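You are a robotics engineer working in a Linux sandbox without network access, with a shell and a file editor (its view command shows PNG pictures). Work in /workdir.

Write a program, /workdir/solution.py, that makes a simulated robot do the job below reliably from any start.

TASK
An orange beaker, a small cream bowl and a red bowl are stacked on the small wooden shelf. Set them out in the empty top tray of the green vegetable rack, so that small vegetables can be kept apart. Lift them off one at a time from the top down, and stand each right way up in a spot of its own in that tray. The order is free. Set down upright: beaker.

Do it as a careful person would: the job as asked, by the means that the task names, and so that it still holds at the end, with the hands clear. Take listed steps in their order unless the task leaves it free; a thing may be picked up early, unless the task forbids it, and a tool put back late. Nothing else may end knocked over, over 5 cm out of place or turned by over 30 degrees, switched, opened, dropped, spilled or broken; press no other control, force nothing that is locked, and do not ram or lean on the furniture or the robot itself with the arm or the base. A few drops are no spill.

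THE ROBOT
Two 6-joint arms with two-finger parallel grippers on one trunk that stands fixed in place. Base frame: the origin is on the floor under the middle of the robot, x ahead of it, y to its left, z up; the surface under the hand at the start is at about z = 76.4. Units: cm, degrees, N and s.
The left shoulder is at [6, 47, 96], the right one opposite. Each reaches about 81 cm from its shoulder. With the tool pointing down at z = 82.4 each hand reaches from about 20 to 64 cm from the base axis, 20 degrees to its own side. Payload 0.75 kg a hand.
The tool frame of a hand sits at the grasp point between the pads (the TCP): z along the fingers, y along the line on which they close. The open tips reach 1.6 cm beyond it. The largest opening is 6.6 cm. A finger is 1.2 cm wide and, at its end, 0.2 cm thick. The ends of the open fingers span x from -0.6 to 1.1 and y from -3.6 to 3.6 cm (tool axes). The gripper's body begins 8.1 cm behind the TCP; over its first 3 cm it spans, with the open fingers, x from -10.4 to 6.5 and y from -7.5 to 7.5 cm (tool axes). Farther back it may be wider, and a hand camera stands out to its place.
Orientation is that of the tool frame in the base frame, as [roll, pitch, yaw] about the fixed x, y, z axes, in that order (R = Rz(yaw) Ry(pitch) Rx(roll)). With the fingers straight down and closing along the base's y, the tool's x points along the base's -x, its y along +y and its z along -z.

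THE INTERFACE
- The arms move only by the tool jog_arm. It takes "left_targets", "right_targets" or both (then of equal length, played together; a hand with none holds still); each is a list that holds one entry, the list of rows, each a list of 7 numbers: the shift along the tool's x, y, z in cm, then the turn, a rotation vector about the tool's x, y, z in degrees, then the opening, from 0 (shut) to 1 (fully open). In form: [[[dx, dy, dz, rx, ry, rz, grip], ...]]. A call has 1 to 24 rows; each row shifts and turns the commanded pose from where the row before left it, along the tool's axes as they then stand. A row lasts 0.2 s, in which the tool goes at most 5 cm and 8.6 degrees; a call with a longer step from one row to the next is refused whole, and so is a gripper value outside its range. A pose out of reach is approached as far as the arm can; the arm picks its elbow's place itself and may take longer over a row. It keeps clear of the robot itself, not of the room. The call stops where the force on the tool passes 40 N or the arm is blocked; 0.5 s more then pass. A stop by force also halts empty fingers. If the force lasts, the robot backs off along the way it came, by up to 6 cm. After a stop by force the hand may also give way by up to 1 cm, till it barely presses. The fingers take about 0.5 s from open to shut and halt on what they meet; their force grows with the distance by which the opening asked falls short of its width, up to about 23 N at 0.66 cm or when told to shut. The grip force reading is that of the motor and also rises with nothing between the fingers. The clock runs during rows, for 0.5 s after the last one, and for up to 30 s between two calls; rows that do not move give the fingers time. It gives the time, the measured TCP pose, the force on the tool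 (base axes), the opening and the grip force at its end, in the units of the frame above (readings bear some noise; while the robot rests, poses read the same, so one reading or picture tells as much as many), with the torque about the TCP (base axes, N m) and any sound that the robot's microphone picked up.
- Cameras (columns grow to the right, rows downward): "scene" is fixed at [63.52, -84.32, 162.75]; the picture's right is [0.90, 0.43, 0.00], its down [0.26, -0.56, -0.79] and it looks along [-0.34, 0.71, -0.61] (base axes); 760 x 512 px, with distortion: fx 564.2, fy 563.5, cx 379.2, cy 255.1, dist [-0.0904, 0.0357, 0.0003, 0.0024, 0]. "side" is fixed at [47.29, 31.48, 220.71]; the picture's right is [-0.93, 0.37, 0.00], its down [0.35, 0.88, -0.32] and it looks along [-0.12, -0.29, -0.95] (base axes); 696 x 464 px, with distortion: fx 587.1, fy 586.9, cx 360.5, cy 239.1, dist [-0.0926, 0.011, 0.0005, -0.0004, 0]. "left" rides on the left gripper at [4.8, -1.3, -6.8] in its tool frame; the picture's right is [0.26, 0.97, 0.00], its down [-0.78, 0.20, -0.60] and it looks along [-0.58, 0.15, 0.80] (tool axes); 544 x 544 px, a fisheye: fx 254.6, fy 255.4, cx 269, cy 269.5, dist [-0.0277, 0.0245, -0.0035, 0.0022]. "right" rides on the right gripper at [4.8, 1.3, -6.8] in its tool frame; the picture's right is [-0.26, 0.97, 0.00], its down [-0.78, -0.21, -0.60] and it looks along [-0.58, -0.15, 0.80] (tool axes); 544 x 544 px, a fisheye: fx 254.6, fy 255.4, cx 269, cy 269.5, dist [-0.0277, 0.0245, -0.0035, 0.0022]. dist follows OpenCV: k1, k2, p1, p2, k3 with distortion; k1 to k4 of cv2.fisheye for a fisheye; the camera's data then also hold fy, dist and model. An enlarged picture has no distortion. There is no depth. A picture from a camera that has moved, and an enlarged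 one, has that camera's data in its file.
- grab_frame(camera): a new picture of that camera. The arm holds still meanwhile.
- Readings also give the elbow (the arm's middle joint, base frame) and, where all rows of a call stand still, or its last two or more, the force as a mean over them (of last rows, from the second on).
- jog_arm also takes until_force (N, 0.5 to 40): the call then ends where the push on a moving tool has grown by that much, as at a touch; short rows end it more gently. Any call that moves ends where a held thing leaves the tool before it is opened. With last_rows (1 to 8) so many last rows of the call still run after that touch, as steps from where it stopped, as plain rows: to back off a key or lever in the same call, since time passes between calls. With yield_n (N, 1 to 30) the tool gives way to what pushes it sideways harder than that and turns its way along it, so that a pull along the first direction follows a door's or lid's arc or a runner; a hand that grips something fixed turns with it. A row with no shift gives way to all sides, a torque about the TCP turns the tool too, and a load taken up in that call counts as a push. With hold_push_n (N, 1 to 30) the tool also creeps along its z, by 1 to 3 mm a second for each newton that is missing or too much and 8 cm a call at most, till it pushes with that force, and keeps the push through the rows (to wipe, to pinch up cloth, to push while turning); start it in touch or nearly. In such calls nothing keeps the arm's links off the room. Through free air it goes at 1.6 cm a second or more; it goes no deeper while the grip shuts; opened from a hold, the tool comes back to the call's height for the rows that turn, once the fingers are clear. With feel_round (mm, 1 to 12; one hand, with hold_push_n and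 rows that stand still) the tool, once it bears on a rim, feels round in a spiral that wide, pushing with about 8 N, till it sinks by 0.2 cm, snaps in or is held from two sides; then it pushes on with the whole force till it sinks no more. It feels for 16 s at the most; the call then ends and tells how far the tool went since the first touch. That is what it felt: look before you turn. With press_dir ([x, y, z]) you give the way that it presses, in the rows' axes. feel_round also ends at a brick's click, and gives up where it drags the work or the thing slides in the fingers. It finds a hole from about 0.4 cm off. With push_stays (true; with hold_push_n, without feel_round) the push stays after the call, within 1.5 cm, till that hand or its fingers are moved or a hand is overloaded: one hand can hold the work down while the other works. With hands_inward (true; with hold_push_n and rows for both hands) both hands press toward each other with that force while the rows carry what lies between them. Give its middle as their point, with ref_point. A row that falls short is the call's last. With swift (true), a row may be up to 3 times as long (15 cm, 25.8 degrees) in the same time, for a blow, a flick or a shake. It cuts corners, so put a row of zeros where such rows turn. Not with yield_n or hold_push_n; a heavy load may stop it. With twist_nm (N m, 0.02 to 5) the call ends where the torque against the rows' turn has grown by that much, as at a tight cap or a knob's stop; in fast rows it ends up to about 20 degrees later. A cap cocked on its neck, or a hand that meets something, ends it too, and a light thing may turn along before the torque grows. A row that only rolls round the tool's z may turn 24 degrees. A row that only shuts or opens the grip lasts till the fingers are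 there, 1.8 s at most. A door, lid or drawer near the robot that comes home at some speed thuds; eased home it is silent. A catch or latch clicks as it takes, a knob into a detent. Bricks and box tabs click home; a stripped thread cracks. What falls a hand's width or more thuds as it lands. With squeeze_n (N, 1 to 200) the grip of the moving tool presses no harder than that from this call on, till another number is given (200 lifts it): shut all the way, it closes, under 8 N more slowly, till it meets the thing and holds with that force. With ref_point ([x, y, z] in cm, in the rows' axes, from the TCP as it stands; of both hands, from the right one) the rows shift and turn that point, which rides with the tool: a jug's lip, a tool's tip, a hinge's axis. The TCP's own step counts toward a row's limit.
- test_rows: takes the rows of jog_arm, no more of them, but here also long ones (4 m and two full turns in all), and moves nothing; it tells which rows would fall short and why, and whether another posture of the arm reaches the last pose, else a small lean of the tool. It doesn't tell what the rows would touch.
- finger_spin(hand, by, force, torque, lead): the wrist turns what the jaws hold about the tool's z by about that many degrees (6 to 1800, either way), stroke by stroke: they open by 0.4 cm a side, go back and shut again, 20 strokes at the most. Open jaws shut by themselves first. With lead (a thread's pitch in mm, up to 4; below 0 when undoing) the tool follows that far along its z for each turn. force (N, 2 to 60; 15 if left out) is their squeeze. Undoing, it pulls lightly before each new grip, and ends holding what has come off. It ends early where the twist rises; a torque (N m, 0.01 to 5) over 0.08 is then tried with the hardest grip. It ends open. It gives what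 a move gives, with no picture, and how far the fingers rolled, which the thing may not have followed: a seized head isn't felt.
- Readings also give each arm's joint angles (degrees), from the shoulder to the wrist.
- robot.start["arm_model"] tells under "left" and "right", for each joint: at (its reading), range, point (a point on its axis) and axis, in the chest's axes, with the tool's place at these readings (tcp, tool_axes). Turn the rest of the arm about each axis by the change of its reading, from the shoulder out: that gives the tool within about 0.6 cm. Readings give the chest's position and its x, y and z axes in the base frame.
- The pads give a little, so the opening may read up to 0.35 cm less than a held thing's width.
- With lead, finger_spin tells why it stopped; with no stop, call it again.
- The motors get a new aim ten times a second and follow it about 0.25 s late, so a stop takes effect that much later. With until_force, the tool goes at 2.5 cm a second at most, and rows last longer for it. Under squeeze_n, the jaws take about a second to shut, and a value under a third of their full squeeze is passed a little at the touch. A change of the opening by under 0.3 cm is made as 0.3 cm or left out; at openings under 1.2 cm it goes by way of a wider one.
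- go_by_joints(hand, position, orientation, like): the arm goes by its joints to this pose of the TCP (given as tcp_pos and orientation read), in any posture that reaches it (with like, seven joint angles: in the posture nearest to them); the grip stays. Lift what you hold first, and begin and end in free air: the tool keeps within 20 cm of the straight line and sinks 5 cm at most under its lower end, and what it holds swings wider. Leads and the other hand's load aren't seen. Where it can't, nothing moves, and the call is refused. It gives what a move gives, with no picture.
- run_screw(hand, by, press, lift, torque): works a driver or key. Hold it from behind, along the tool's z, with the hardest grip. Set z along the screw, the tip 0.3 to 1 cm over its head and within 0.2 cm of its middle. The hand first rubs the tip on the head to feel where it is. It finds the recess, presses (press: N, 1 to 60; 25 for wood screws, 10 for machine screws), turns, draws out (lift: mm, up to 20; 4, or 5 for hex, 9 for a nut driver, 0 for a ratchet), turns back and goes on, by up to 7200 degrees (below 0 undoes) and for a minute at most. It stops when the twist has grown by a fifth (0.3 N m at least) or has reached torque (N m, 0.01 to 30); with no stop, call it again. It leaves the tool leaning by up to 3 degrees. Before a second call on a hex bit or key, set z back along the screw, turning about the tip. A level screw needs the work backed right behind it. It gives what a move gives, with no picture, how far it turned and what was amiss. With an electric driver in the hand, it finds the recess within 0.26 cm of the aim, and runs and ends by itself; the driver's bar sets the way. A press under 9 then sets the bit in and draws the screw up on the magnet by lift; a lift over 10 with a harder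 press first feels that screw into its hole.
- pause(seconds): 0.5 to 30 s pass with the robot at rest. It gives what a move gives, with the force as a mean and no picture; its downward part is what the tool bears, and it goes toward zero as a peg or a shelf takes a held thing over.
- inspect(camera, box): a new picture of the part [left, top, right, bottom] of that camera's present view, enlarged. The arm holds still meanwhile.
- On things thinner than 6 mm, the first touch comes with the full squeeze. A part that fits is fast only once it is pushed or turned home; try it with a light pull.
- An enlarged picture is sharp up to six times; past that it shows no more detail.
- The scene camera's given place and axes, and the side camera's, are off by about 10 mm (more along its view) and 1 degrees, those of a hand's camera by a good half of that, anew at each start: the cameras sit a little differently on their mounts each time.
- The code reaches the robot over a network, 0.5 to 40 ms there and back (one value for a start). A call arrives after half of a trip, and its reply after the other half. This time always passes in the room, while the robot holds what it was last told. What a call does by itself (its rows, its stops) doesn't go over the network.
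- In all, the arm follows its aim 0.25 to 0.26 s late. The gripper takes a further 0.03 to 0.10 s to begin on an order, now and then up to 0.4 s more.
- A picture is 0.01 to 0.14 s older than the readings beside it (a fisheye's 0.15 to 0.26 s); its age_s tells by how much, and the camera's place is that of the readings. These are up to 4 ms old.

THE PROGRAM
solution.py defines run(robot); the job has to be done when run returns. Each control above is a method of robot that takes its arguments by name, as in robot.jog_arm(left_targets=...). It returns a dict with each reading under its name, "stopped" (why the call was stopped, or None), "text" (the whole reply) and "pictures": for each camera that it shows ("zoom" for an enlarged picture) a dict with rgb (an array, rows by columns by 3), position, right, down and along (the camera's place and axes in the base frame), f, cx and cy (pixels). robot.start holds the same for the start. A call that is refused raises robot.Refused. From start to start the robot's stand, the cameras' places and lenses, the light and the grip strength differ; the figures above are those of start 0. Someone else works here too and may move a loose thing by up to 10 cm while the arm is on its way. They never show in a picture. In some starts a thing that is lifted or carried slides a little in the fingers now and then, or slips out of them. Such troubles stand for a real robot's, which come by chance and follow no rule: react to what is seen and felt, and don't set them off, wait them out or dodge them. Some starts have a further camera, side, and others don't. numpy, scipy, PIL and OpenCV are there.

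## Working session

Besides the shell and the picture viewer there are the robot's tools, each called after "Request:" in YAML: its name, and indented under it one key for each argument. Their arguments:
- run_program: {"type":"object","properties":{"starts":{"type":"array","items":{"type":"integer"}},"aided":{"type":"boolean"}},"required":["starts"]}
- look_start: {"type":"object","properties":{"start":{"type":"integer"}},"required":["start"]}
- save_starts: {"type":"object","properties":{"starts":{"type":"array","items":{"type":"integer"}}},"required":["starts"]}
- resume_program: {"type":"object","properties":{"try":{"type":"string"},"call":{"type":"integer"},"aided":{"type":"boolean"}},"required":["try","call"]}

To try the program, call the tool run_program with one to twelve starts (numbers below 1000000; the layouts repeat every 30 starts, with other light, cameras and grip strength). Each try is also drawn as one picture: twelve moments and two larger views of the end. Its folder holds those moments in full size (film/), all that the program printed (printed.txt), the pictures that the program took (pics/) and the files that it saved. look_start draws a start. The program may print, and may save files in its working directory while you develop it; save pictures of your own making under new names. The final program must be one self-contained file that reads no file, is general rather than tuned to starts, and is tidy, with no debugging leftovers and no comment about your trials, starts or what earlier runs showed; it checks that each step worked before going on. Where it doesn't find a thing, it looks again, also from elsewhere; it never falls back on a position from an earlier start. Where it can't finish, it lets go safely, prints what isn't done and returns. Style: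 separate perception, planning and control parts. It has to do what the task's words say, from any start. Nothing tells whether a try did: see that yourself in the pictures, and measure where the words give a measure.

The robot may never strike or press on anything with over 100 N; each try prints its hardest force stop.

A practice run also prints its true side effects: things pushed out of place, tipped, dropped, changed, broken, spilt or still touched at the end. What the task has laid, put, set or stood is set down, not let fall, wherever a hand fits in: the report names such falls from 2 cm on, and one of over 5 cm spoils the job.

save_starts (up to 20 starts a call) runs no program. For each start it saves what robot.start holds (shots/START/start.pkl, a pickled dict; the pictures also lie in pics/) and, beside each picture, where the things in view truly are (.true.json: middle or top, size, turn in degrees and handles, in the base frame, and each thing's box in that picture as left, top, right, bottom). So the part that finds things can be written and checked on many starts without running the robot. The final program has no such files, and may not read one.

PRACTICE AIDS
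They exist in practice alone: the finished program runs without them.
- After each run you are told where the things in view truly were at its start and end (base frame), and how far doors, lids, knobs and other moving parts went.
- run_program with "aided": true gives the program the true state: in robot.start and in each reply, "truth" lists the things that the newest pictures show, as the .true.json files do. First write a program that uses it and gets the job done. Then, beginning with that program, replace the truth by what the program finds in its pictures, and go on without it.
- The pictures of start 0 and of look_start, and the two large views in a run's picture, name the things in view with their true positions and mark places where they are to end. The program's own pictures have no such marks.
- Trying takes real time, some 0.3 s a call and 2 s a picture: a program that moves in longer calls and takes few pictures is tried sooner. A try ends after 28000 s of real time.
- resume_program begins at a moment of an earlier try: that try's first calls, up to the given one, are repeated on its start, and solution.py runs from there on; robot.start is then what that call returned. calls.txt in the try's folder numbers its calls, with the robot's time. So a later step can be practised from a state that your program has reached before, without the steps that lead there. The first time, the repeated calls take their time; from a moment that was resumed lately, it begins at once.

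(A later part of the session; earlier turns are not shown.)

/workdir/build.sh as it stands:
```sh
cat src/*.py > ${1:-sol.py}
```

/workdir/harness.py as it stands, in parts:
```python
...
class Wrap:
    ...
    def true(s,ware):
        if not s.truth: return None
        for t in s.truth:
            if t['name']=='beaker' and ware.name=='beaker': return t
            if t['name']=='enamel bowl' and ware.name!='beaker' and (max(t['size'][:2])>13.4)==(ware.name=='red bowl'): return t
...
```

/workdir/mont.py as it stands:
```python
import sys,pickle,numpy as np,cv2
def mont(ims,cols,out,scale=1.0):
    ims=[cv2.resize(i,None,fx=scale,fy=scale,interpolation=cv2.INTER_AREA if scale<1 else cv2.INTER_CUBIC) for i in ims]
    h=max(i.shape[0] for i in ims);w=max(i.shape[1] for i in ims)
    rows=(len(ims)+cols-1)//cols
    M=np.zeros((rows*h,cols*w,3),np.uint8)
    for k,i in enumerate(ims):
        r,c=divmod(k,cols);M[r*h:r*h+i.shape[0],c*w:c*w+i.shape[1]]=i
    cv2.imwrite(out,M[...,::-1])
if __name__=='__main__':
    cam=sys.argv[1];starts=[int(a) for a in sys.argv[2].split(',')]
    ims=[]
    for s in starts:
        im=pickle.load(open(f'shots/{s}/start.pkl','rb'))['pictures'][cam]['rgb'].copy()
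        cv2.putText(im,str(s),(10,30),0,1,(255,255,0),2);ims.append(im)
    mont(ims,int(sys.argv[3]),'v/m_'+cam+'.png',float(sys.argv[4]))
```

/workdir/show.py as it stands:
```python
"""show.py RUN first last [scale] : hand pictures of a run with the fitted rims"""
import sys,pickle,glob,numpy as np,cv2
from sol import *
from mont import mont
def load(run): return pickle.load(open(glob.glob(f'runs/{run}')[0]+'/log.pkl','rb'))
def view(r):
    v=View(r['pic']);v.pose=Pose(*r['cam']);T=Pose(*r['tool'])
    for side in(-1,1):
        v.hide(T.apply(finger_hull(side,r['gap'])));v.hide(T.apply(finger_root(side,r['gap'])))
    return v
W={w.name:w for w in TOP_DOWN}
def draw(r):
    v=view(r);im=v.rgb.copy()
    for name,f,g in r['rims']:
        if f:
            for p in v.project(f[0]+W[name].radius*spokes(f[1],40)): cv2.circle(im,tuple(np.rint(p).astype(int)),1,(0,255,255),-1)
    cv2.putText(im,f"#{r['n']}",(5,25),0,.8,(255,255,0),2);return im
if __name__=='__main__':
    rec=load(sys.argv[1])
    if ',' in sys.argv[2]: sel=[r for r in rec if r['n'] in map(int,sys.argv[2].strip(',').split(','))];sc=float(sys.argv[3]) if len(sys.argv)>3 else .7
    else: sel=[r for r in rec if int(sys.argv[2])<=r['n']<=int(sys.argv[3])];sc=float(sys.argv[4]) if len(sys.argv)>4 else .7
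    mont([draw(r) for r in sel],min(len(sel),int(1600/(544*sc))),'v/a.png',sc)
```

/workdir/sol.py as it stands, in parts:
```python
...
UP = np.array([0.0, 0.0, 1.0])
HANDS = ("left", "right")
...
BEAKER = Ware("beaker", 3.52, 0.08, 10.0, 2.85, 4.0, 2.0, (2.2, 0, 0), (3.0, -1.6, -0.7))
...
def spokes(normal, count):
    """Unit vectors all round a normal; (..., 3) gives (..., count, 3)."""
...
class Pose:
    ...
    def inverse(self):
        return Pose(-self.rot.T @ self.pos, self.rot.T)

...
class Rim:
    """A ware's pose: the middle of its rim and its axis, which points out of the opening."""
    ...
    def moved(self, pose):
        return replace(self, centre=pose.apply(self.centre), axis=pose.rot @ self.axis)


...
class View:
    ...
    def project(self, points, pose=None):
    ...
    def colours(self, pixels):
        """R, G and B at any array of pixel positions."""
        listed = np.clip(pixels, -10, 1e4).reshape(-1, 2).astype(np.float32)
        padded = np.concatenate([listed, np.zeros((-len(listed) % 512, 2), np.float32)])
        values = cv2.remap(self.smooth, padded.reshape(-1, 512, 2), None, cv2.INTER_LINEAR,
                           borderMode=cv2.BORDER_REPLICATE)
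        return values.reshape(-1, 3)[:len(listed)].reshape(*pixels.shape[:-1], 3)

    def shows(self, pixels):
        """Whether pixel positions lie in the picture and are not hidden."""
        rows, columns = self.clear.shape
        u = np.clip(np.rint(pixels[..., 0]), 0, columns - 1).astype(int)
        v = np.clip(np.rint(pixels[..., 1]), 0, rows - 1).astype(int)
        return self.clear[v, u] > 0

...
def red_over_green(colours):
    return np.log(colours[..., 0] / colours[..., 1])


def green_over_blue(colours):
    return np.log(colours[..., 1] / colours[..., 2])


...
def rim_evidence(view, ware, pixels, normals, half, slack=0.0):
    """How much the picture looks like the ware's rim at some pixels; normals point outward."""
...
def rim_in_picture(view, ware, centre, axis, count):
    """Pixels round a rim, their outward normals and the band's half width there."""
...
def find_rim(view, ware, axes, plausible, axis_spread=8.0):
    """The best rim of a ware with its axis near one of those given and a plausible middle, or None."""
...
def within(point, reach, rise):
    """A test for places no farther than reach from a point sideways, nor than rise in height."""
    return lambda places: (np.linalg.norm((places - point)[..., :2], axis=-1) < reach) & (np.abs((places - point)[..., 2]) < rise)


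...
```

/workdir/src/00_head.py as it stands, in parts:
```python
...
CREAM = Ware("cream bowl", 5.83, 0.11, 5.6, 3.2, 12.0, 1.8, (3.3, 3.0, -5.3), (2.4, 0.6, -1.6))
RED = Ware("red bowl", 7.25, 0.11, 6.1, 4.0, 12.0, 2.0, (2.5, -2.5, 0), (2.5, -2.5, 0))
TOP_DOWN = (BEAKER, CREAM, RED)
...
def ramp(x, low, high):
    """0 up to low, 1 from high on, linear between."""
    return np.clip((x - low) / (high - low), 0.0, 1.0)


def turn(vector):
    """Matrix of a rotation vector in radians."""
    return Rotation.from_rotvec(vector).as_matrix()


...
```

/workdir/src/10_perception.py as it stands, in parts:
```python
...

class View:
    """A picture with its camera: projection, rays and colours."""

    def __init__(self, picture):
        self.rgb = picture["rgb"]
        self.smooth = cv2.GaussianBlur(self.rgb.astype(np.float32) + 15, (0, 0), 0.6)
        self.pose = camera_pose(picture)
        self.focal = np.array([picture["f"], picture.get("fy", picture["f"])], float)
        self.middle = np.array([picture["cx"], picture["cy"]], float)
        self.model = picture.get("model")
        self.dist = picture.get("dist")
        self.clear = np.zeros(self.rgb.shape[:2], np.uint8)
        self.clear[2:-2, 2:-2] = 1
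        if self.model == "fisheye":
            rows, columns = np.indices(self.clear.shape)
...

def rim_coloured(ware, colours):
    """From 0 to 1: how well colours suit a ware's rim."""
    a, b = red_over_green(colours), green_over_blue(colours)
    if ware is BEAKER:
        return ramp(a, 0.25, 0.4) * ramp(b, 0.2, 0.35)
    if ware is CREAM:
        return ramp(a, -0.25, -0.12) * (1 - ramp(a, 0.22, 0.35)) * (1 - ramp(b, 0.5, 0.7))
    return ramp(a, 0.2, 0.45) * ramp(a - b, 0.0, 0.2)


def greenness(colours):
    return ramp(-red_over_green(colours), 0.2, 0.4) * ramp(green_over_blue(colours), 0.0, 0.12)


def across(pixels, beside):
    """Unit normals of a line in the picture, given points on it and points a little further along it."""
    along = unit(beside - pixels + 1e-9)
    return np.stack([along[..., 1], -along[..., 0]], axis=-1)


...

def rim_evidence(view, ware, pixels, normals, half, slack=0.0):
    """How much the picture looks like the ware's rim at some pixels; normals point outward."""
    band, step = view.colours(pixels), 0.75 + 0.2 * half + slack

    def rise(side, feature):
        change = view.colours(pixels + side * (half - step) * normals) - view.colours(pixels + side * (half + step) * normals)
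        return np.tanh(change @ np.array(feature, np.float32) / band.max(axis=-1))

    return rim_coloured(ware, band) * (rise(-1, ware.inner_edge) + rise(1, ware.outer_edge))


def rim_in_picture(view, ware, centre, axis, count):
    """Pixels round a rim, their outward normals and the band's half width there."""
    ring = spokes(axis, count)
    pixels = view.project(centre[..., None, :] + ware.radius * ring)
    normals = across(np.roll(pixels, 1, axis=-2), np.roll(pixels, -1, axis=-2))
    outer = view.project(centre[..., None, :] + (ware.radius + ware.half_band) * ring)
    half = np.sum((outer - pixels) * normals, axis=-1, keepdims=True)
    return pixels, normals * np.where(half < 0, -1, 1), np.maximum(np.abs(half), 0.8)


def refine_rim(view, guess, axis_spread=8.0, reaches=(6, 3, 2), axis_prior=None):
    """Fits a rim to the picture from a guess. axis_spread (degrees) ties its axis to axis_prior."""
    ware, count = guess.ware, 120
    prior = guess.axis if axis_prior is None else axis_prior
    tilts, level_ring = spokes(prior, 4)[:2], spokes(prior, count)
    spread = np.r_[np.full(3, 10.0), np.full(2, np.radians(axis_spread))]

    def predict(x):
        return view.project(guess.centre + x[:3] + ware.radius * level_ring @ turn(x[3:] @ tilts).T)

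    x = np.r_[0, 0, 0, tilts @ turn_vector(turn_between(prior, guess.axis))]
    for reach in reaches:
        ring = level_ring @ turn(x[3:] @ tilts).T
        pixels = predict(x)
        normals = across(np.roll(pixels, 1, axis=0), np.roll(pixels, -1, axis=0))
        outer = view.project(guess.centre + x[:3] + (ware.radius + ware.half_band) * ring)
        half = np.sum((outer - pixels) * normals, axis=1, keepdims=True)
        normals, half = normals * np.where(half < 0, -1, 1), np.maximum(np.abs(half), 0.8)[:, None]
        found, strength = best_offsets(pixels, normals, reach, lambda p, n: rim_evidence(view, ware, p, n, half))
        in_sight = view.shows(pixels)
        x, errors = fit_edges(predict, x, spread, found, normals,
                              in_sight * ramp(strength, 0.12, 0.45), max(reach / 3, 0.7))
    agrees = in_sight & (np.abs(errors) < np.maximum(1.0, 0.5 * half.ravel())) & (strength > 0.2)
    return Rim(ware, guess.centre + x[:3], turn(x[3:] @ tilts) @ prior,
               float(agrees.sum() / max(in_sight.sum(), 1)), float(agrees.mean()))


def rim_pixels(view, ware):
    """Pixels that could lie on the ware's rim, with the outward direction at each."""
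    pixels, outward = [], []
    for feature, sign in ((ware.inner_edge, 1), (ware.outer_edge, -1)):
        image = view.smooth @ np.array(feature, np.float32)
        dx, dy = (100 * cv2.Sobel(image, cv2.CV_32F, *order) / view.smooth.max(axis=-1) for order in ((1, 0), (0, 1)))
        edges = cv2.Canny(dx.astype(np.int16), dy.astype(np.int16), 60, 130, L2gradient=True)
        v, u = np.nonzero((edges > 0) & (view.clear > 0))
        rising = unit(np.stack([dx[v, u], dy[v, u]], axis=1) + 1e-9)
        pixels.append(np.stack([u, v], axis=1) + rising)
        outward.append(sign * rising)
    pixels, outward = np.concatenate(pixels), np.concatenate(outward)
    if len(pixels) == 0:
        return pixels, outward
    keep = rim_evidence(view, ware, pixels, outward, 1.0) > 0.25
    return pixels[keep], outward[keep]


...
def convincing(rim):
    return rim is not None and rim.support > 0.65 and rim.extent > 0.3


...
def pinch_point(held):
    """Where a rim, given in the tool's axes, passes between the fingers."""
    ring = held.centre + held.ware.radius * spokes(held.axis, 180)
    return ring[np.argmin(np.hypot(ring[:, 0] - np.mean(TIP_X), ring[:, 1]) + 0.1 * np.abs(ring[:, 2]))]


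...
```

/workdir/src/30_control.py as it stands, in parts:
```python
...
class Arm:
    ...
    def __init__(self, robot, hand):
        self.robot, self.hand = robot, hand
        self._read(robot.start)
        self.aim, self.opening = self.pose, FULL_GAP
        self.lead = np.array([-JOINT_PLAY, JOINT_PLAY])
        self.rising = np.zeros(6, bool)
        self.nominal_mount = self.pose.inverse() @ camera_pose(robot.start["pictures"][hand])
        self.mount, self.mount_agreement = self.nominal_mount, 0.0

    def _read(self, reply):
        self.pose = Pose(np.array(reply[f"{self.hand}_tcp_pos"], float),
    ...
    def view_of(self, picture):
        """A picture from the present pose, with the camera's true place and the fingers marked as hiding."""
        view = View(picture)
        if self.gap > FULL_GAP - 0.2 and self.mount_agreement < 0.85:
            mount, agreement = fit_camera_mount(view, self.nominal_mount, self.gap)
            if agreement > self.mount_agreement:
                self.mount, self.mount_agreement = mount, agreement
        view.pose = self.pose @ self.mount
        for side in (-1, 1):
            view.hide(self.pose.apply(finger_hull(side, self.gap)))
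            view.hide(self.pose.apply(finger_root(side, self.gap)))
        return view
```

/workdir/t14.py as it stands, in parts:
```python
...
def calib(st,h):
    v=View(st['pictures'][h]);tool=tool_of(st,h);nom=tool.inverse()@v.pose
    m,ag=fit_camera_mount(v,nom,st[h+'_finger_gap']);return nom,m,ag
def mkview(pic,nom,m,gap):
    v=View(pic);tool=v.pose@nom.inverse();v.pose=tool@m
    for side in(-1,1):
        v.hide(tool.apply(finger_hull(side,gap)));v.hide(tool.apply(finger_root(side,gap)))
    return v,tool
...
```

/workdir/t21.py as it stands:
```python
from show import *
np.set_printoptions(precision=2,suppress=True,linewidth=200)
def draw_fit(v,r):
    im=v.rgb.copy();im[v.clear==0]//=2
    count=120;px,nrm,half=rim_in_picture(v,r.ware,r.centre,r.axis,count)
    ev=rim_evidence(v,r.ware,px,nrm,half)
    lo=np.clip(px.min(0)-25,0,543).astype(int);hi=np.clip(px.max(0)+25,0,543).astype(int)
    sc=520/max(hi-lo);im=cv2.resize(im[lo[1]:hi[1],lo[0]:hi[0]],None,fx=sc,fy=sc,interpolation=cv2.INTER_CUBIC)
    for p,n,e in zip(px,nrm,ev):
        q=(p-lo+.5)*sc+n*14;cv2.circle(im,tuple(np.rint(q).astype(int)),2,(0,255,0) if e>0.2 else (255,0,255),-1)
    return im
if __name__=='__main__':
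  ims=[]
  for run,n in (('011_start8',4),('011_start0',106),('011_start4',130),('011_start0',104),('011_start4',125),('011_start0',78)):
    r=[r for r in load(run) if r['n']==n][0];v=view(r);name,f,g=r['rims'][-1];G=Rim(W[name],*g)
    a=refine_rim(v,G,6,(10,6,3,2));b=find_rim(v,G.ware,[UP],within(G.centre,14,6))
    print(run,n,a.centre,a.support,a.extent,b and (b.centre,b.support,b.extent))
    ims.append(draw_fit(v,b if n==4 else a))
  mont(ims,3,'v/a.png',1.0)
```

View /workdir/v/a.png

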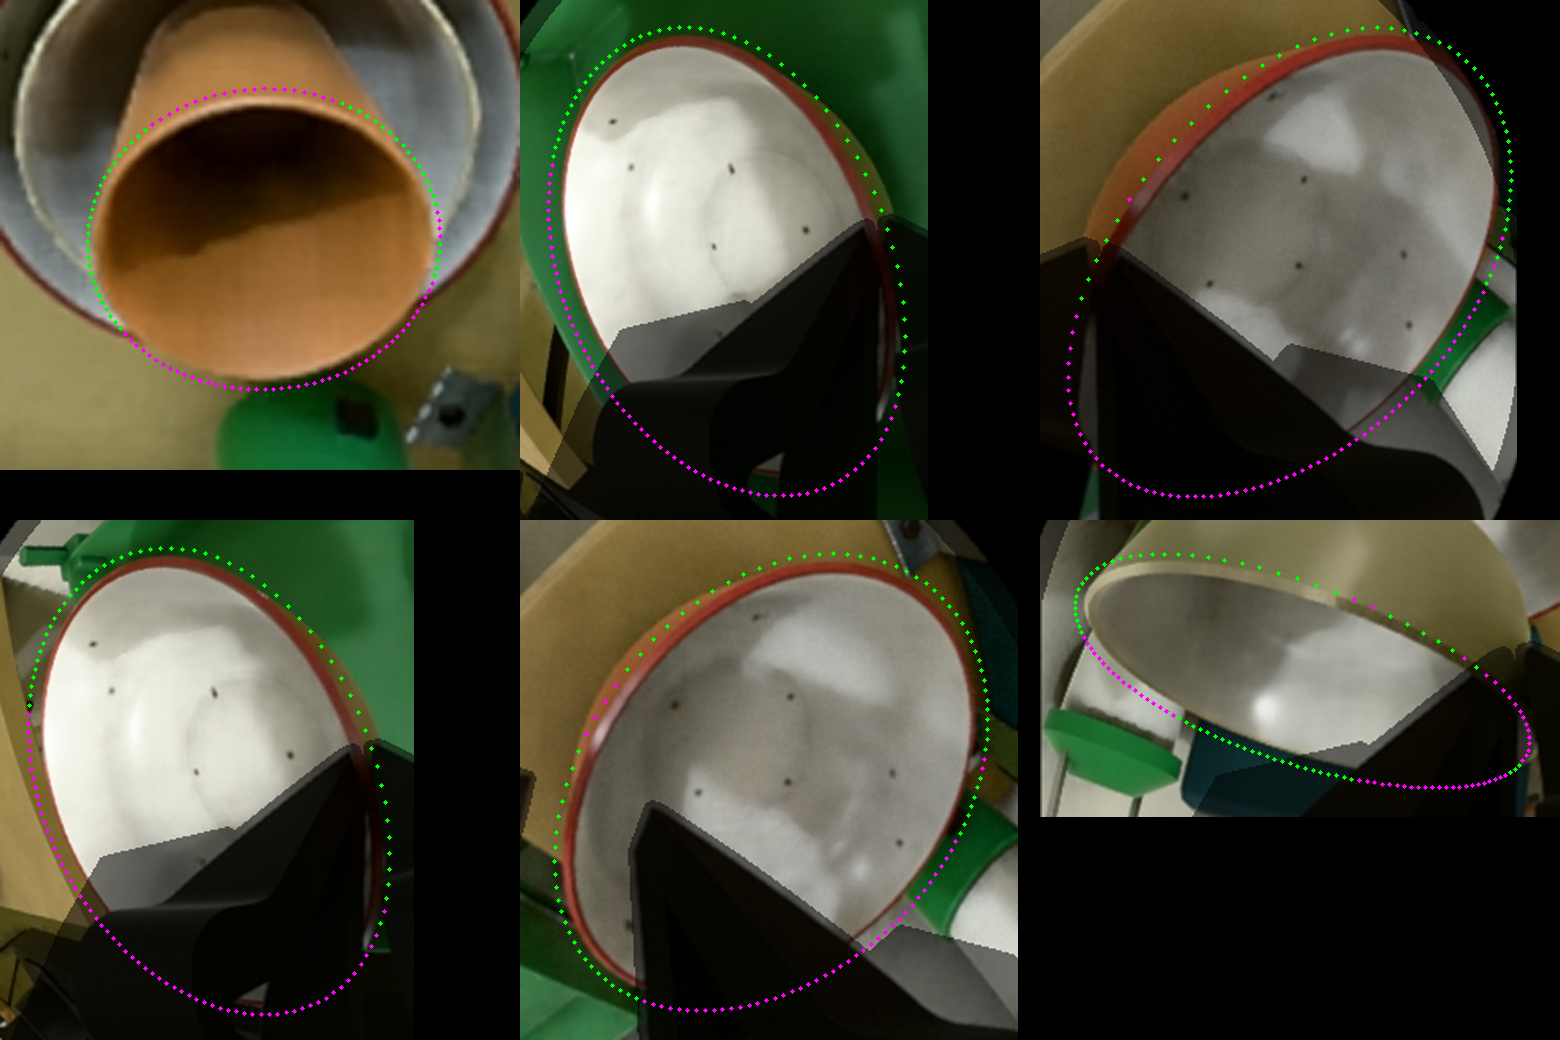

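```bash
cd /workdir && tail -1 runs/011_start8/log.txt; cat > t22.py <<'EOF'
from t21 import *
import sol
r=[r for r in load('011_start8') if r['n']==4][0];v=view(r);name,f,g=r['rims'][-1];G=Rim(W[name],*g)
old=sol.refine_rim
def spy(view,guess,*a,**k):
    o=old(view,guess,*a,**k);print(guess.centre,'->',o.centre,round(o.tilt,1),round(o.support,2));return o
sol.refine_rim=spy
b=find_rim(v,G.ware,[UP],within(G.centre,25,8),6)
for i in range(3): b=spy(v,b,6,(6,3,2),UP)
px,nrm,half=rim_in_picture(v,BEAKER,b.centre,b.axis,12)
for p,n,h in zip(px,nrm,half):
    off=np.arange(-4,4.1,1)[:,None]
    print(p,rim_evidence(v,BEAKER,p+off*n,n,h),v.colours(p[None]-2*n)[0].astype(int),v.colours(p[None])[0].astype(int),v.colours(p[None]+2*n)[0].astype(int))
EOF
python3 t22.py
```

```text
mounts [('left', array([ 0.52,  0.4 , -0.01]), 0.94), ('right', array([0.04, 0.27, 0.26]), 1.0)] real s 7
[38.29 17.87 96.99] -> [38.24 17.86 97.29] 1.0 0.43
[ 32.78  15.55 104.56] -> [ 32.74  15.5  104.73] 4.9 0.34
[38.24 17.86 97.29] -> [38.23 17.86 97.3 ] 1.1 0.44
[38.23 17.86 97.3 ] -> [38.23 17.86 97.3 ] 1.1 0.44
[38.23 17.86 97.3 ] -> [38.24 17.86 97.28] 0.8 0.44
[283.81 209.11] [ 0.    0.02  0.06  0.09  0.02  0.   -0.   -0.   -0.  ] [190 138  87] [184 142  92] [144 125  77]
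[303.52 209.55] [ 0.02  0.02  0.04  0.01  0.   -0.   -0.   -0.   -0.  ] [209 158 114] [186 151 111] [60 69 30]
[321.52 202.32] [ 0.01  0.03  0.07  0.11  0.04 -0.01 -0.   -0.   -0.  ] [203 148  95] [183 139  91] [91 73 31]
[333.83 188.53] [ 0.01  0.01  0.03  0.12  0.14  0.01 -0.   -0.   -0.22] [182 129  72] [187 138  87] [154 122  95]
[336.87 170.73] [-0.02  0.03  0.1   0.14  0.14  0.    0.    0.    0.  ] [165 115  58] [165 119  67] [193 170 138]
[328.48 153.26] [-0.06 -0.36 -0.5  -0.02  0.5   0.32  0.    0.   -0.  ] [90 54 17] [159 112  62] [182 143 104]
[309.67 141.77] [-0.15 -0.58 -0.15  0.13  0.15  0.12  0.05 -0.1  -0.06] [71 45 25] [186 140  92] [197 146  92]
[285.93 140.89] [-0.64 -0.7  -0.22  0.02  0.    0.   -0.   -0.11 -0.05] [70 47 30] [201 162 127] [205 157 109]
[265.42 151.08] [-0.43 -0.75 -0.41  0.05  0.27  0.19  0.12  0.01 -0.02] [65 37 18] [156 112  69] [198 149  97]
[254.62 168.22] [-0.2  -0.3  -0.13  0.32  0.62  0.27  0.    0.   -0.  ] [103  61  20] [152 105  54] [167 135  99]
[255.55 186.45] [-0.04 -0.04  0.02  0.19  0.45  0.31  0.    0.    0.  ] [148  97  40] [163 110  54] [172 139 103]
[266.47 201.01] [ 0.04  0.04  0.04  0.08  0.12  0.05  0.    0.   -0.  ] [181 127  69] [183 133  77] [172 139  89]
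```

```bash
cd /workdir && cat t10.py | head -30; cat > t23.py <<'EOF'
import pickle,numpy as np,cv2,json
from sol import *
from t14 import calib,mkview
np.set_printoptions(precision=2,suppress=True,linewidth=200)
def cast(rgb):
    c=rgb[::4,::4].reshape(-1,3).astype(float)+15
    c=c[(c.min(1)>90)&(c.max(1)<262)];l=np.log(c);l-=l.mean(1,keepdims=True);m=np.zeros(3)
    for tol in (0.25,0.12,0.08):
        k=np.linalg.norm(l-m,axis=1)<tol;m=np.median(l[k],0)
    return m,k.sum()
rows=[]
for s in range(40):
    st=pickle.load(open(f'shots/{s}/start.pkl','rb'));y0=None
    tr=json.load(open(__import__('glob').glob(f'shots/{s}/pics/*scene*.true.json')[0]))
    things=tr if isinstance(tr,list) else tr.get('things')
    y0=[t for t in things if t['name']=='beaker'][0]['centre'][1]
    for h in HANDS:
        nom,m,ag=calib(st,h);v,tool=mkview(st['pictures'][h],nom,m,6.6);w,n=cast(v.rgb)
        px=v.project(np.array([39,y0,94.]));
        out=[s,h=='left',w[0]-w[1],w[1]-w[2],n]
        if v.shows(px):
            u,vv=px.astype(int);c=v.smooth[max(vv-18,0):vv+18,max(u-18,0):u+18].reshape(-1,3);a=red_over_green(c);b=green_over_blue(c)
            k=(a>0.2)&(b>0.25)&(c[:,0]>130)
            out+=[np.median(a[k]),np.median(b[k]),k.sum()] if k.sum()>100 else [np.nan]*3
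        else: out+=[np.nan]*3
        rows.append(out)
R=np.array(rows,float);print('cast a',np.percentile(R[:,2],[0,10,50,90,100]),'b',np.percentile(R[:,3],[0,10,50,90,100]),'n',R[:,4].min())
k=np.isfinite(R[:,5]);print(k.sum(),'beaker a',np.percentile(R[k,5],[0,10,50,90,100]),'b',np.percentile(R[k,6],[0,10,50,90,100]))
print('corrected a',np.percentile(R[k,5]-R[k,2],[0,10,50,90,100]),'b',np.percentile(R[k,6]-R[k,3],[0,10,50,90,100]))
EOF
python3 t23.py
```

```text
import pickle,time,numpy as np
from sol import *
from mont import mont
np.set_printoptions(precision=2,suppress=True,linewidth=160)
def pose(r,h): return Pose(np.array(r[h+'_tcp_pos']),Rotation.from_euler('xyz',r[h+'_orientation'],degrees=True).as_matrix())
Q=[];R=[]
for s in range(40):
    st=pickle.load(open(f'shots/{s}/start.pkl','rb'))
    for h in HANDS:
        v=View(st['pictures'][h]);T=pose(st,h);nom=T.inverse()@v.pose
        t=time.time();m,q=fit_camera_mount(v,nom,st[h+'_finger_gap']);Q.append(q)
        if q<.8: print(s,h,q,m.pos-nom.pos,time.time()-t)
        if h=='left':
            v.pose=T@m
            for sd in(-1,1): v.hide(T.apply(finger_hull(sd,6.6)));v.hide(T.apply(finger_root(sd,6.6)))
            import json
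            y0=[t for t in json.load(open(f'shots/{s}/pics/000_left.true.json'))['things'] if t['name']=='beaker'][0]['centre'][1]
            line=f'{s}'
            for w,z in zip(TOP_DOWN,(97.9,92.8,92.6)):
                t=time.time()
                r=find_rim(v,w,[UP],lambda c:(abs(c[:,2]-z)<6)&(abs(c[:,0]-40)<22)&(abs(c[:,1])<60))
                line+=' | None' if r is None else f' | {r.centre-[39,y0,z]} {r.tilt:.0f} s{r.support:.2f} e{r.extent:.2f}'
            print(line,'%.2f'%(time.time()-t))
cast a [-0.08 -0.05 -0.01  0.03  0.11] b [-0.05 -0.    0.04  0.1   0.15] n 1904.0
53 beaker a [0.32 0.35 0.4  0.45 0.55] b [0.43 0.5  0.63 0.77 0.93]
corrected a [0.36 0.38 0.41 0.44 0.45] b [0.4  0.44 0.55 0.73 0.79]
```

```bash
cd /workdir && python3 - <<'EOF'
s=open('src/10_perception.py').read()
s=s.replace('''class View:
    """A picture with its camera: projection, rays and colours."""

    def __init__(self, picture):
        self.rgb = picture["rgb"]
        self.smooth = cv2.GaussianBlur(self.rgb.astype(np.float32) + 15, (0, 0), 0.6)
''','''def white_gains(rgb):
    """Factors on R, G and B that make a picture's light, nearly grey parts grey."""
    colours = rgb[::4, ::4].reshape(-1, 3) + 15.0
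    hues = np.log(colours[(colours.min(axis=1) > 90) & (colours.max(axis=1) < 262)])
    hues -= hues.mean(axis=1, keepdims=True)
    cast = np.zeros(3)
    for tolerance in (0.25, 0.12, 0.08):
        greys = hues[np.linalg.norm(hues - cast, axis=1) < tolerance]
        cast = np.median(greys, axis=0) if len(greys) > 200 else cast
    return np.exp(-cast).astype(np.float32)


class View:
    """A picture with its camera: projection, rays and colours."""

    def __init__(self, picture, gains=None):
        self.rgb = picture["rgb"]
        gains = white_gains(self.rgb) if gains is None else gains
        self.smooth = cv2.GaussianBlur((self.rgb.astype(np.float32) + 15) * gains, (0, 0), 0.6)
''')
a=s.index('def rim_coloured');b=s.index('def greenness')
s=s[:a]+'''def rim_coloured(ware, colours):
    """From 0 to 1: how well colours suit a ware's rim."""
    a, b = red_over_green(colours), green_over_blue(colours)
    if ware is BEAKER:
        return ramp(a, 0.15, 0.28) * ramp(b, 0.12, 0.25)
    if ware is CREAM:
        return ramp(a, -0.25, -0.12) * (1 - ramp(a, 0.2, 0.3)) * (1 - ramp(b, 0.5, 0.7))
    return ramp(a, 0.15, 0.35) * ramp(a - b, 0.0, 0.15)


def lining_coloured(ware, colours):
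    """The same for its inside, which is orange in the beaker and white in the bowls."""
    a, b = red_over_green(colours), green_over_blue(colours)
    if ware is BEAKER:
        return ramp(a, 0.2, 0.3) * ramp(b, 0.15, 0.3)
    return ramp(a, -0.25, -0.15) * (1 - ramp(a, 0.25, 0.4)) * (1 - ramp(b, 0.3, 0.45))


'''+s[b:]
a=s.index('def rim_evidence');b=s.index('def rim_in_picture')
s=s[:a]+'''def rim_evidence(view, ware, pixels, normals, half, slack=0.0):
    """How much the picture looks like the ware's rim at some pixels; normals point outward."""
    band, step = view.colours(pixels), 0.75 + 0.2 * half + slack

    def rise(side, feature):
        change = view.colours(pixels + side * (half - step) * normals) - view.colours(pixels + side * (half + step) * normals)
        return np.tanh(change @ np.array(feature, np.float32) / band.max(axis=-1))

    lining = view.colours(pixels - (half + step + 1.0) * normals)
    suits = lining_coloured(ware, lining) * (0.4 + 0.6 * rim_coloured(ware, band))
    return suits * (rise(-1, ware.inner_edge) + rise(1, ware.outer_edge))


'''+s[b:]
s=s.replace('''    return Rim(ware, guess.centre + x[:3], turn(x[3:] @ tilts) @ prior,
               float(agrees.sum() / max(in_sight.sum(), 1)), float(agrees.mean()))''','''    coloured = rim_coloured(ware, view.colours(found))[agrees].sum() / max(agrees.sum(), 1)
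    return Rim(ware, guess.centre + x[:3], turn(x[3:] @ tilts) @ prior,
               float(agrees.sum() / max(in_sight.sum(), 1) * ramp(coloured, 0.1, 0.35)), float(agrees.mean()))''')
s=s.replace('''    keep = rim_evidence(view, ware, pixels, outward, 1.0) > 0.25''','''    keep = rim_evidence(view, ware, pixels, outward, 1.0) * rim_coloured(ware, view.colours(pixels)) > 0.25''')
s=s.replace("rim.support > 0.65 and rim.extent > 0.3","rim.support > 0.6 and rim.extent > 0.22")
open('src/10_perception.py','w').write(s)
s=open('src/00_head.py').read()
s=s.replace("(2.5, -2.5, 0), (2.5, -2.5, 0))","(1.5, -2.5, -0.5), (2.5, -2.5, 0))")
open('src/00_head.py','w').write(s)
s=open('src/30_control.py').read()
s=s.replace('''        self.mount, self.mount_agreement = self.nominal_mount, 0.0
''','''        self.mount, self.mount_agreement = self.nominal_mount, 0.0
        self.gains = white_gains(robot.start["pictures"][hand]["rgb"])
''').replace("view = View(picture)","view = View(picture, self.gains)")
open('src/30_control.py','w').write(s)
s=open('show.py').read()
s=s.replace("def load(run): return pickle.load(open(glob.glob(f'runs/{run}')[0]+'/log.pkl','rb'))","""def load(run):
    rec=pickle.load(open(glob.glob(f'runs/{run}')[0]+'/log.pkl','rb'));g={}
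    for r in rec:
        if r['hand'] not in g: g[r['hand']]=white_gains(r['pic']['rgb'])
        r['gains']=g[r['hand']]
    return rec""").replace("v=View(r['pic']);","v=View(r['pic'],r['gains']);")
open('show.py','w').write(s)
EOF
sh build.sh; nproc; cat > reg.py <<'EOF'
"""reg.py RUNGLOB [thr]: rerun rim sighting on logged pictures: from the logged guess, from scratch, and for absent wares"""
from show import *
import time,os
from multiprocessing import Pool
np.set_printoptions(precision=2,suppress=True,linewidth=200)
def truth(r,w):
    for t in r['truth'] or []:
        if (t['name']=='beaker' and w is BEAKER) or (t['name']=='enamel bowl' and w is not BEAKER and (max(t['size'][:2])>13.4)==(w is RED)):
            return np.array(t['centre'])+[0,0,w.height/2],t['tilt']
def one(d):
    cv2.setNumThreads(1);out=[]
    for r in load(d[5:]):
        v=view(r)
        for name,f,g in r['rims']:
            w=W[name];t=truth(r,w)
            if g is None: continue
            G=Rim(w,*g);ref=f[0] if f else (t[0] if t else None)
            present=ref is not None and np.linalg.norm(ref-G.centre)<12 and (t is None or t[1]<20)
            P=within(G.centre,20,4)
            b=find_rim(v,w,[G.axis],P,6.0)
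            a=refine_rim(v,G,6.0,(10,6,3,2))
            def s(x): return (0,0,0) if x is None else (x.support,x.extent,np.linalg.norm(x.centre-ref) if present else 0)
            out.append((d[5:],r['n'],name,present,s(a),s(b)))
    return out
if __name__=='__main__':
    ds=[d for g in sys.argv[1].split(',') for d in sorted(glob.glob('runs/'+g)) if os.path.exists(d+'/log.pkl')];thr=float(sys.argv[2]) if len(sys.argv)>2 else .75
    R=sum(Pool(4).map(one,ds),[])
    for name in W:
        p=[x for x in R if x[2]==name and x[3]];n=[x for x in R if x[2]==name and not x[3]]
        if p: print(name,len(p),'best support pct',np.percentile([max(x[4][0],x[5][0]) for x in p],[0,5,25,50]),'scratch',np.percentile([x[5][0] for x in p],[0,5,25,50]),'extent',np.percentile([max(x[4][1],x[5][1]) for x in p],[0,5,50]),'| absent',len(n),np.sort([x[5][0] for x in n])[-4:])
        for x in p:
            best=max(x[4],x[5],key=lambda s:s[0]**2*s[1])
            if x[5][0]<thr or best[2]>0.6: print('   ',x[0],x[1],np.array(x[4]),np.array(x[5]))
EOF
time python3 reg.py '008*,009*,010*,011*'
```

```text
2
beaker 86 best support pct [0.79 0.85 0.93 0.96] scratch [0.79 0.84 0.92 0.96] extent [0.36 0.39 0.55] | absent 3 [0 0 0]
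    011_start0 44 [1.   0.42 0.8 ] [1.   0.41 0.72]
    011_start0 46 [1.   0.41 0.81] [1.   0.42 0.97]
    011_start0 48 [1.   0.41 1.15] [1.   0.41 1.17]
    011_start0 50 [1.   0.41 1.  ] [1.   0.41 1.09]
    011_start0 58 [1.   0.39 1.19] [1.   0.39 1.18]
    011_start4 14 [0.92 0.38 0.67] [0.96 0.4  0.81]
    011_start4 16 [0.98 0.41 0.61] [0.98 0.41 0.66]
    011_start4 73 [1.   1.   2.17] [1.   1.   2.17]
    011_start8 4 [0.32 0.32 6.49] [0.99 0.99 1.11]
cream bowl 37 best support pct [0.49 0.71 0.95 0.98] scratch [0.49 0.71 0.93 0.98] extent [0.3  0.41 0.59] | absent 3 [0.3  0.33 0.39]
    009_start4 69 [1.   0.77 1.41] [1.   0.76 1.44]
    009_start4 71 [0.44 0.33 0.5 ] [1.   0.74 1.51]
    009_start4 78 [0.11 0.05 7.7 ] [0.49 0.3  6.73]
    011_start0 78 [0.67 0.4  0.04] [0.71 0.42 0.01]
    011_start0 83 [0.85 0.53 0.04] [0.96 0.57 0.79]
    011_start4 70 [0.71 0.34 0.1 ] [0.71 0.35 0.07]
red bowl 11 best support pct [0.95 0.96 1.   1.  ] scratch [0.92 0.95 1.   1.  ] extent [0.36 0.45 0.56] | absent 3 [0 0 0]
    011_start0 106 [1.   0.53 0.81] [1.   0.53 0.8 ]
    011_start4 130 [1.   0.36 0.8 ] [1.   0.36 0.79]
real	0m31.217s
user	0m47.715s
sys	0m4.186s
```

```bash
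cd /workdir && cat > t21.py <<'EOF'
from show import *
np.set_printoptions(precision=2,suppress=True,linewidth=200)
def draw_fit(v,r,old=None,size=500):
    im=v.rgb.copy();im[v.clear==0]=im[v.clear==0]//2+40
    count=120;px,nrm,half=rim_in_picture(v,r.ware,r.centre,r.axis,count)
    ev=rim_evidence(v,r.ware,px,nrm,half)
    lo=np.clip(px.min(0)-25,0,543).astype(int);hi=np.clip(px.max(0)+25,0,543).astype(int)
    sc=size/max(hi-lo);im=cv2.resize(im[lo[1]:hi[1],lo[0]:hi[0]],None,fx=sc,fy=sc,interpolation=cv2.INTER_CUBIC)
    for p,n,e in list(zip(px,nrm,ev))[::2]:
        q=(p-lo+.5)*sc;cv2.circle(im,tuple(np.rint(q).astype(int)),2,(0,255,0) if e>0.2 else (255,0,255),-1)
    if old:
        for p in v.project(old[0]+r.ware.radius*spokes(old[1],45)): cv2.circle(im,tuple(np.rint((p-lo+.5)*sc).astype(int)),1,(0,255,255),-1)
    return im
if __name__=='__main__':
  ims=[]
  for spec in sys.argv[1:]:
    run,n,*k=spec.split(':');r=[r for r in load(run) if r['n']==int(n)][0];v=view(r);name,f,g=r['rims'][int(k[0]) if k else -1];G=Rim(W[name],*g)
    a=refine_rim(v,G,6,(10,6,3,2));b=find_rim(v,G.ware,[G.axis],within(G.centre,20,4),6)
    best=max([x for x in (a,b) if x],key=lambda x:x.support**2*x.extent);T=Pose(*r['tool'])
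    print(run,n,best.centre,round(best.tilt,1),round(best.support,2),round(best.extent,2),'pinch',pinch_point(best.moved(T.inverse())),'old',f and (f[0],pinch_point(Rim(W[name],f[0],f[1]).moved(T.inverse()))))
    ims.append(draw_fit(v,best,f))
  mont(ims,3,'v/a.png',1.0)
EOF
python3 t21.py 011_start0:48 011_start0:58 011_start0:78 011_start4:70 011_start0:2:1 011_start0:106
```

```text
011_start0 48 [ 40.35 -48.24  89.59] 4.3 1.0 0.41 pinch [ 0.39  0.29 -0.87] old (array([ 41.07, -48.25,  88.69]), array([ 0.42, -0.35,  0.32]))
011_start0 58 [ 41.11 -49.53  87.13] 2.4 1.0 0.39 pinch [ 0.36  0.48 -1.04] old (array([ 41.87, -49.59,  86.2 ]), array([ 0.38, -0.19,  0.26]))
011_start0 78 [39.48 13.76 99.38] 1.5 0.71 0.42 pinch [ 0.36 -0.4   0.49] old (array([39.48, 13.75, 99.38]), array([ 0.36, -0.4 ,  0.48]))
011_start4 70 [38.56 23.6  93.07] 3.6 0.71 0.35 pinch [ 0.33 -0.36 -0.72] old (array([38.59, 23.63, 93.02]), array([ 0.34, -0.33, -0.66]))
011_start0 2 [ 24.34 -32.08  84.51] 17.3 0.39 0.24 pinch [12.52 -1.44 21.58] old None
011_start0 106 [ 42.32 -14.86  83.71] 1.0 1.0 0.53 pinch [0.39 0.1  0.01] old None
```

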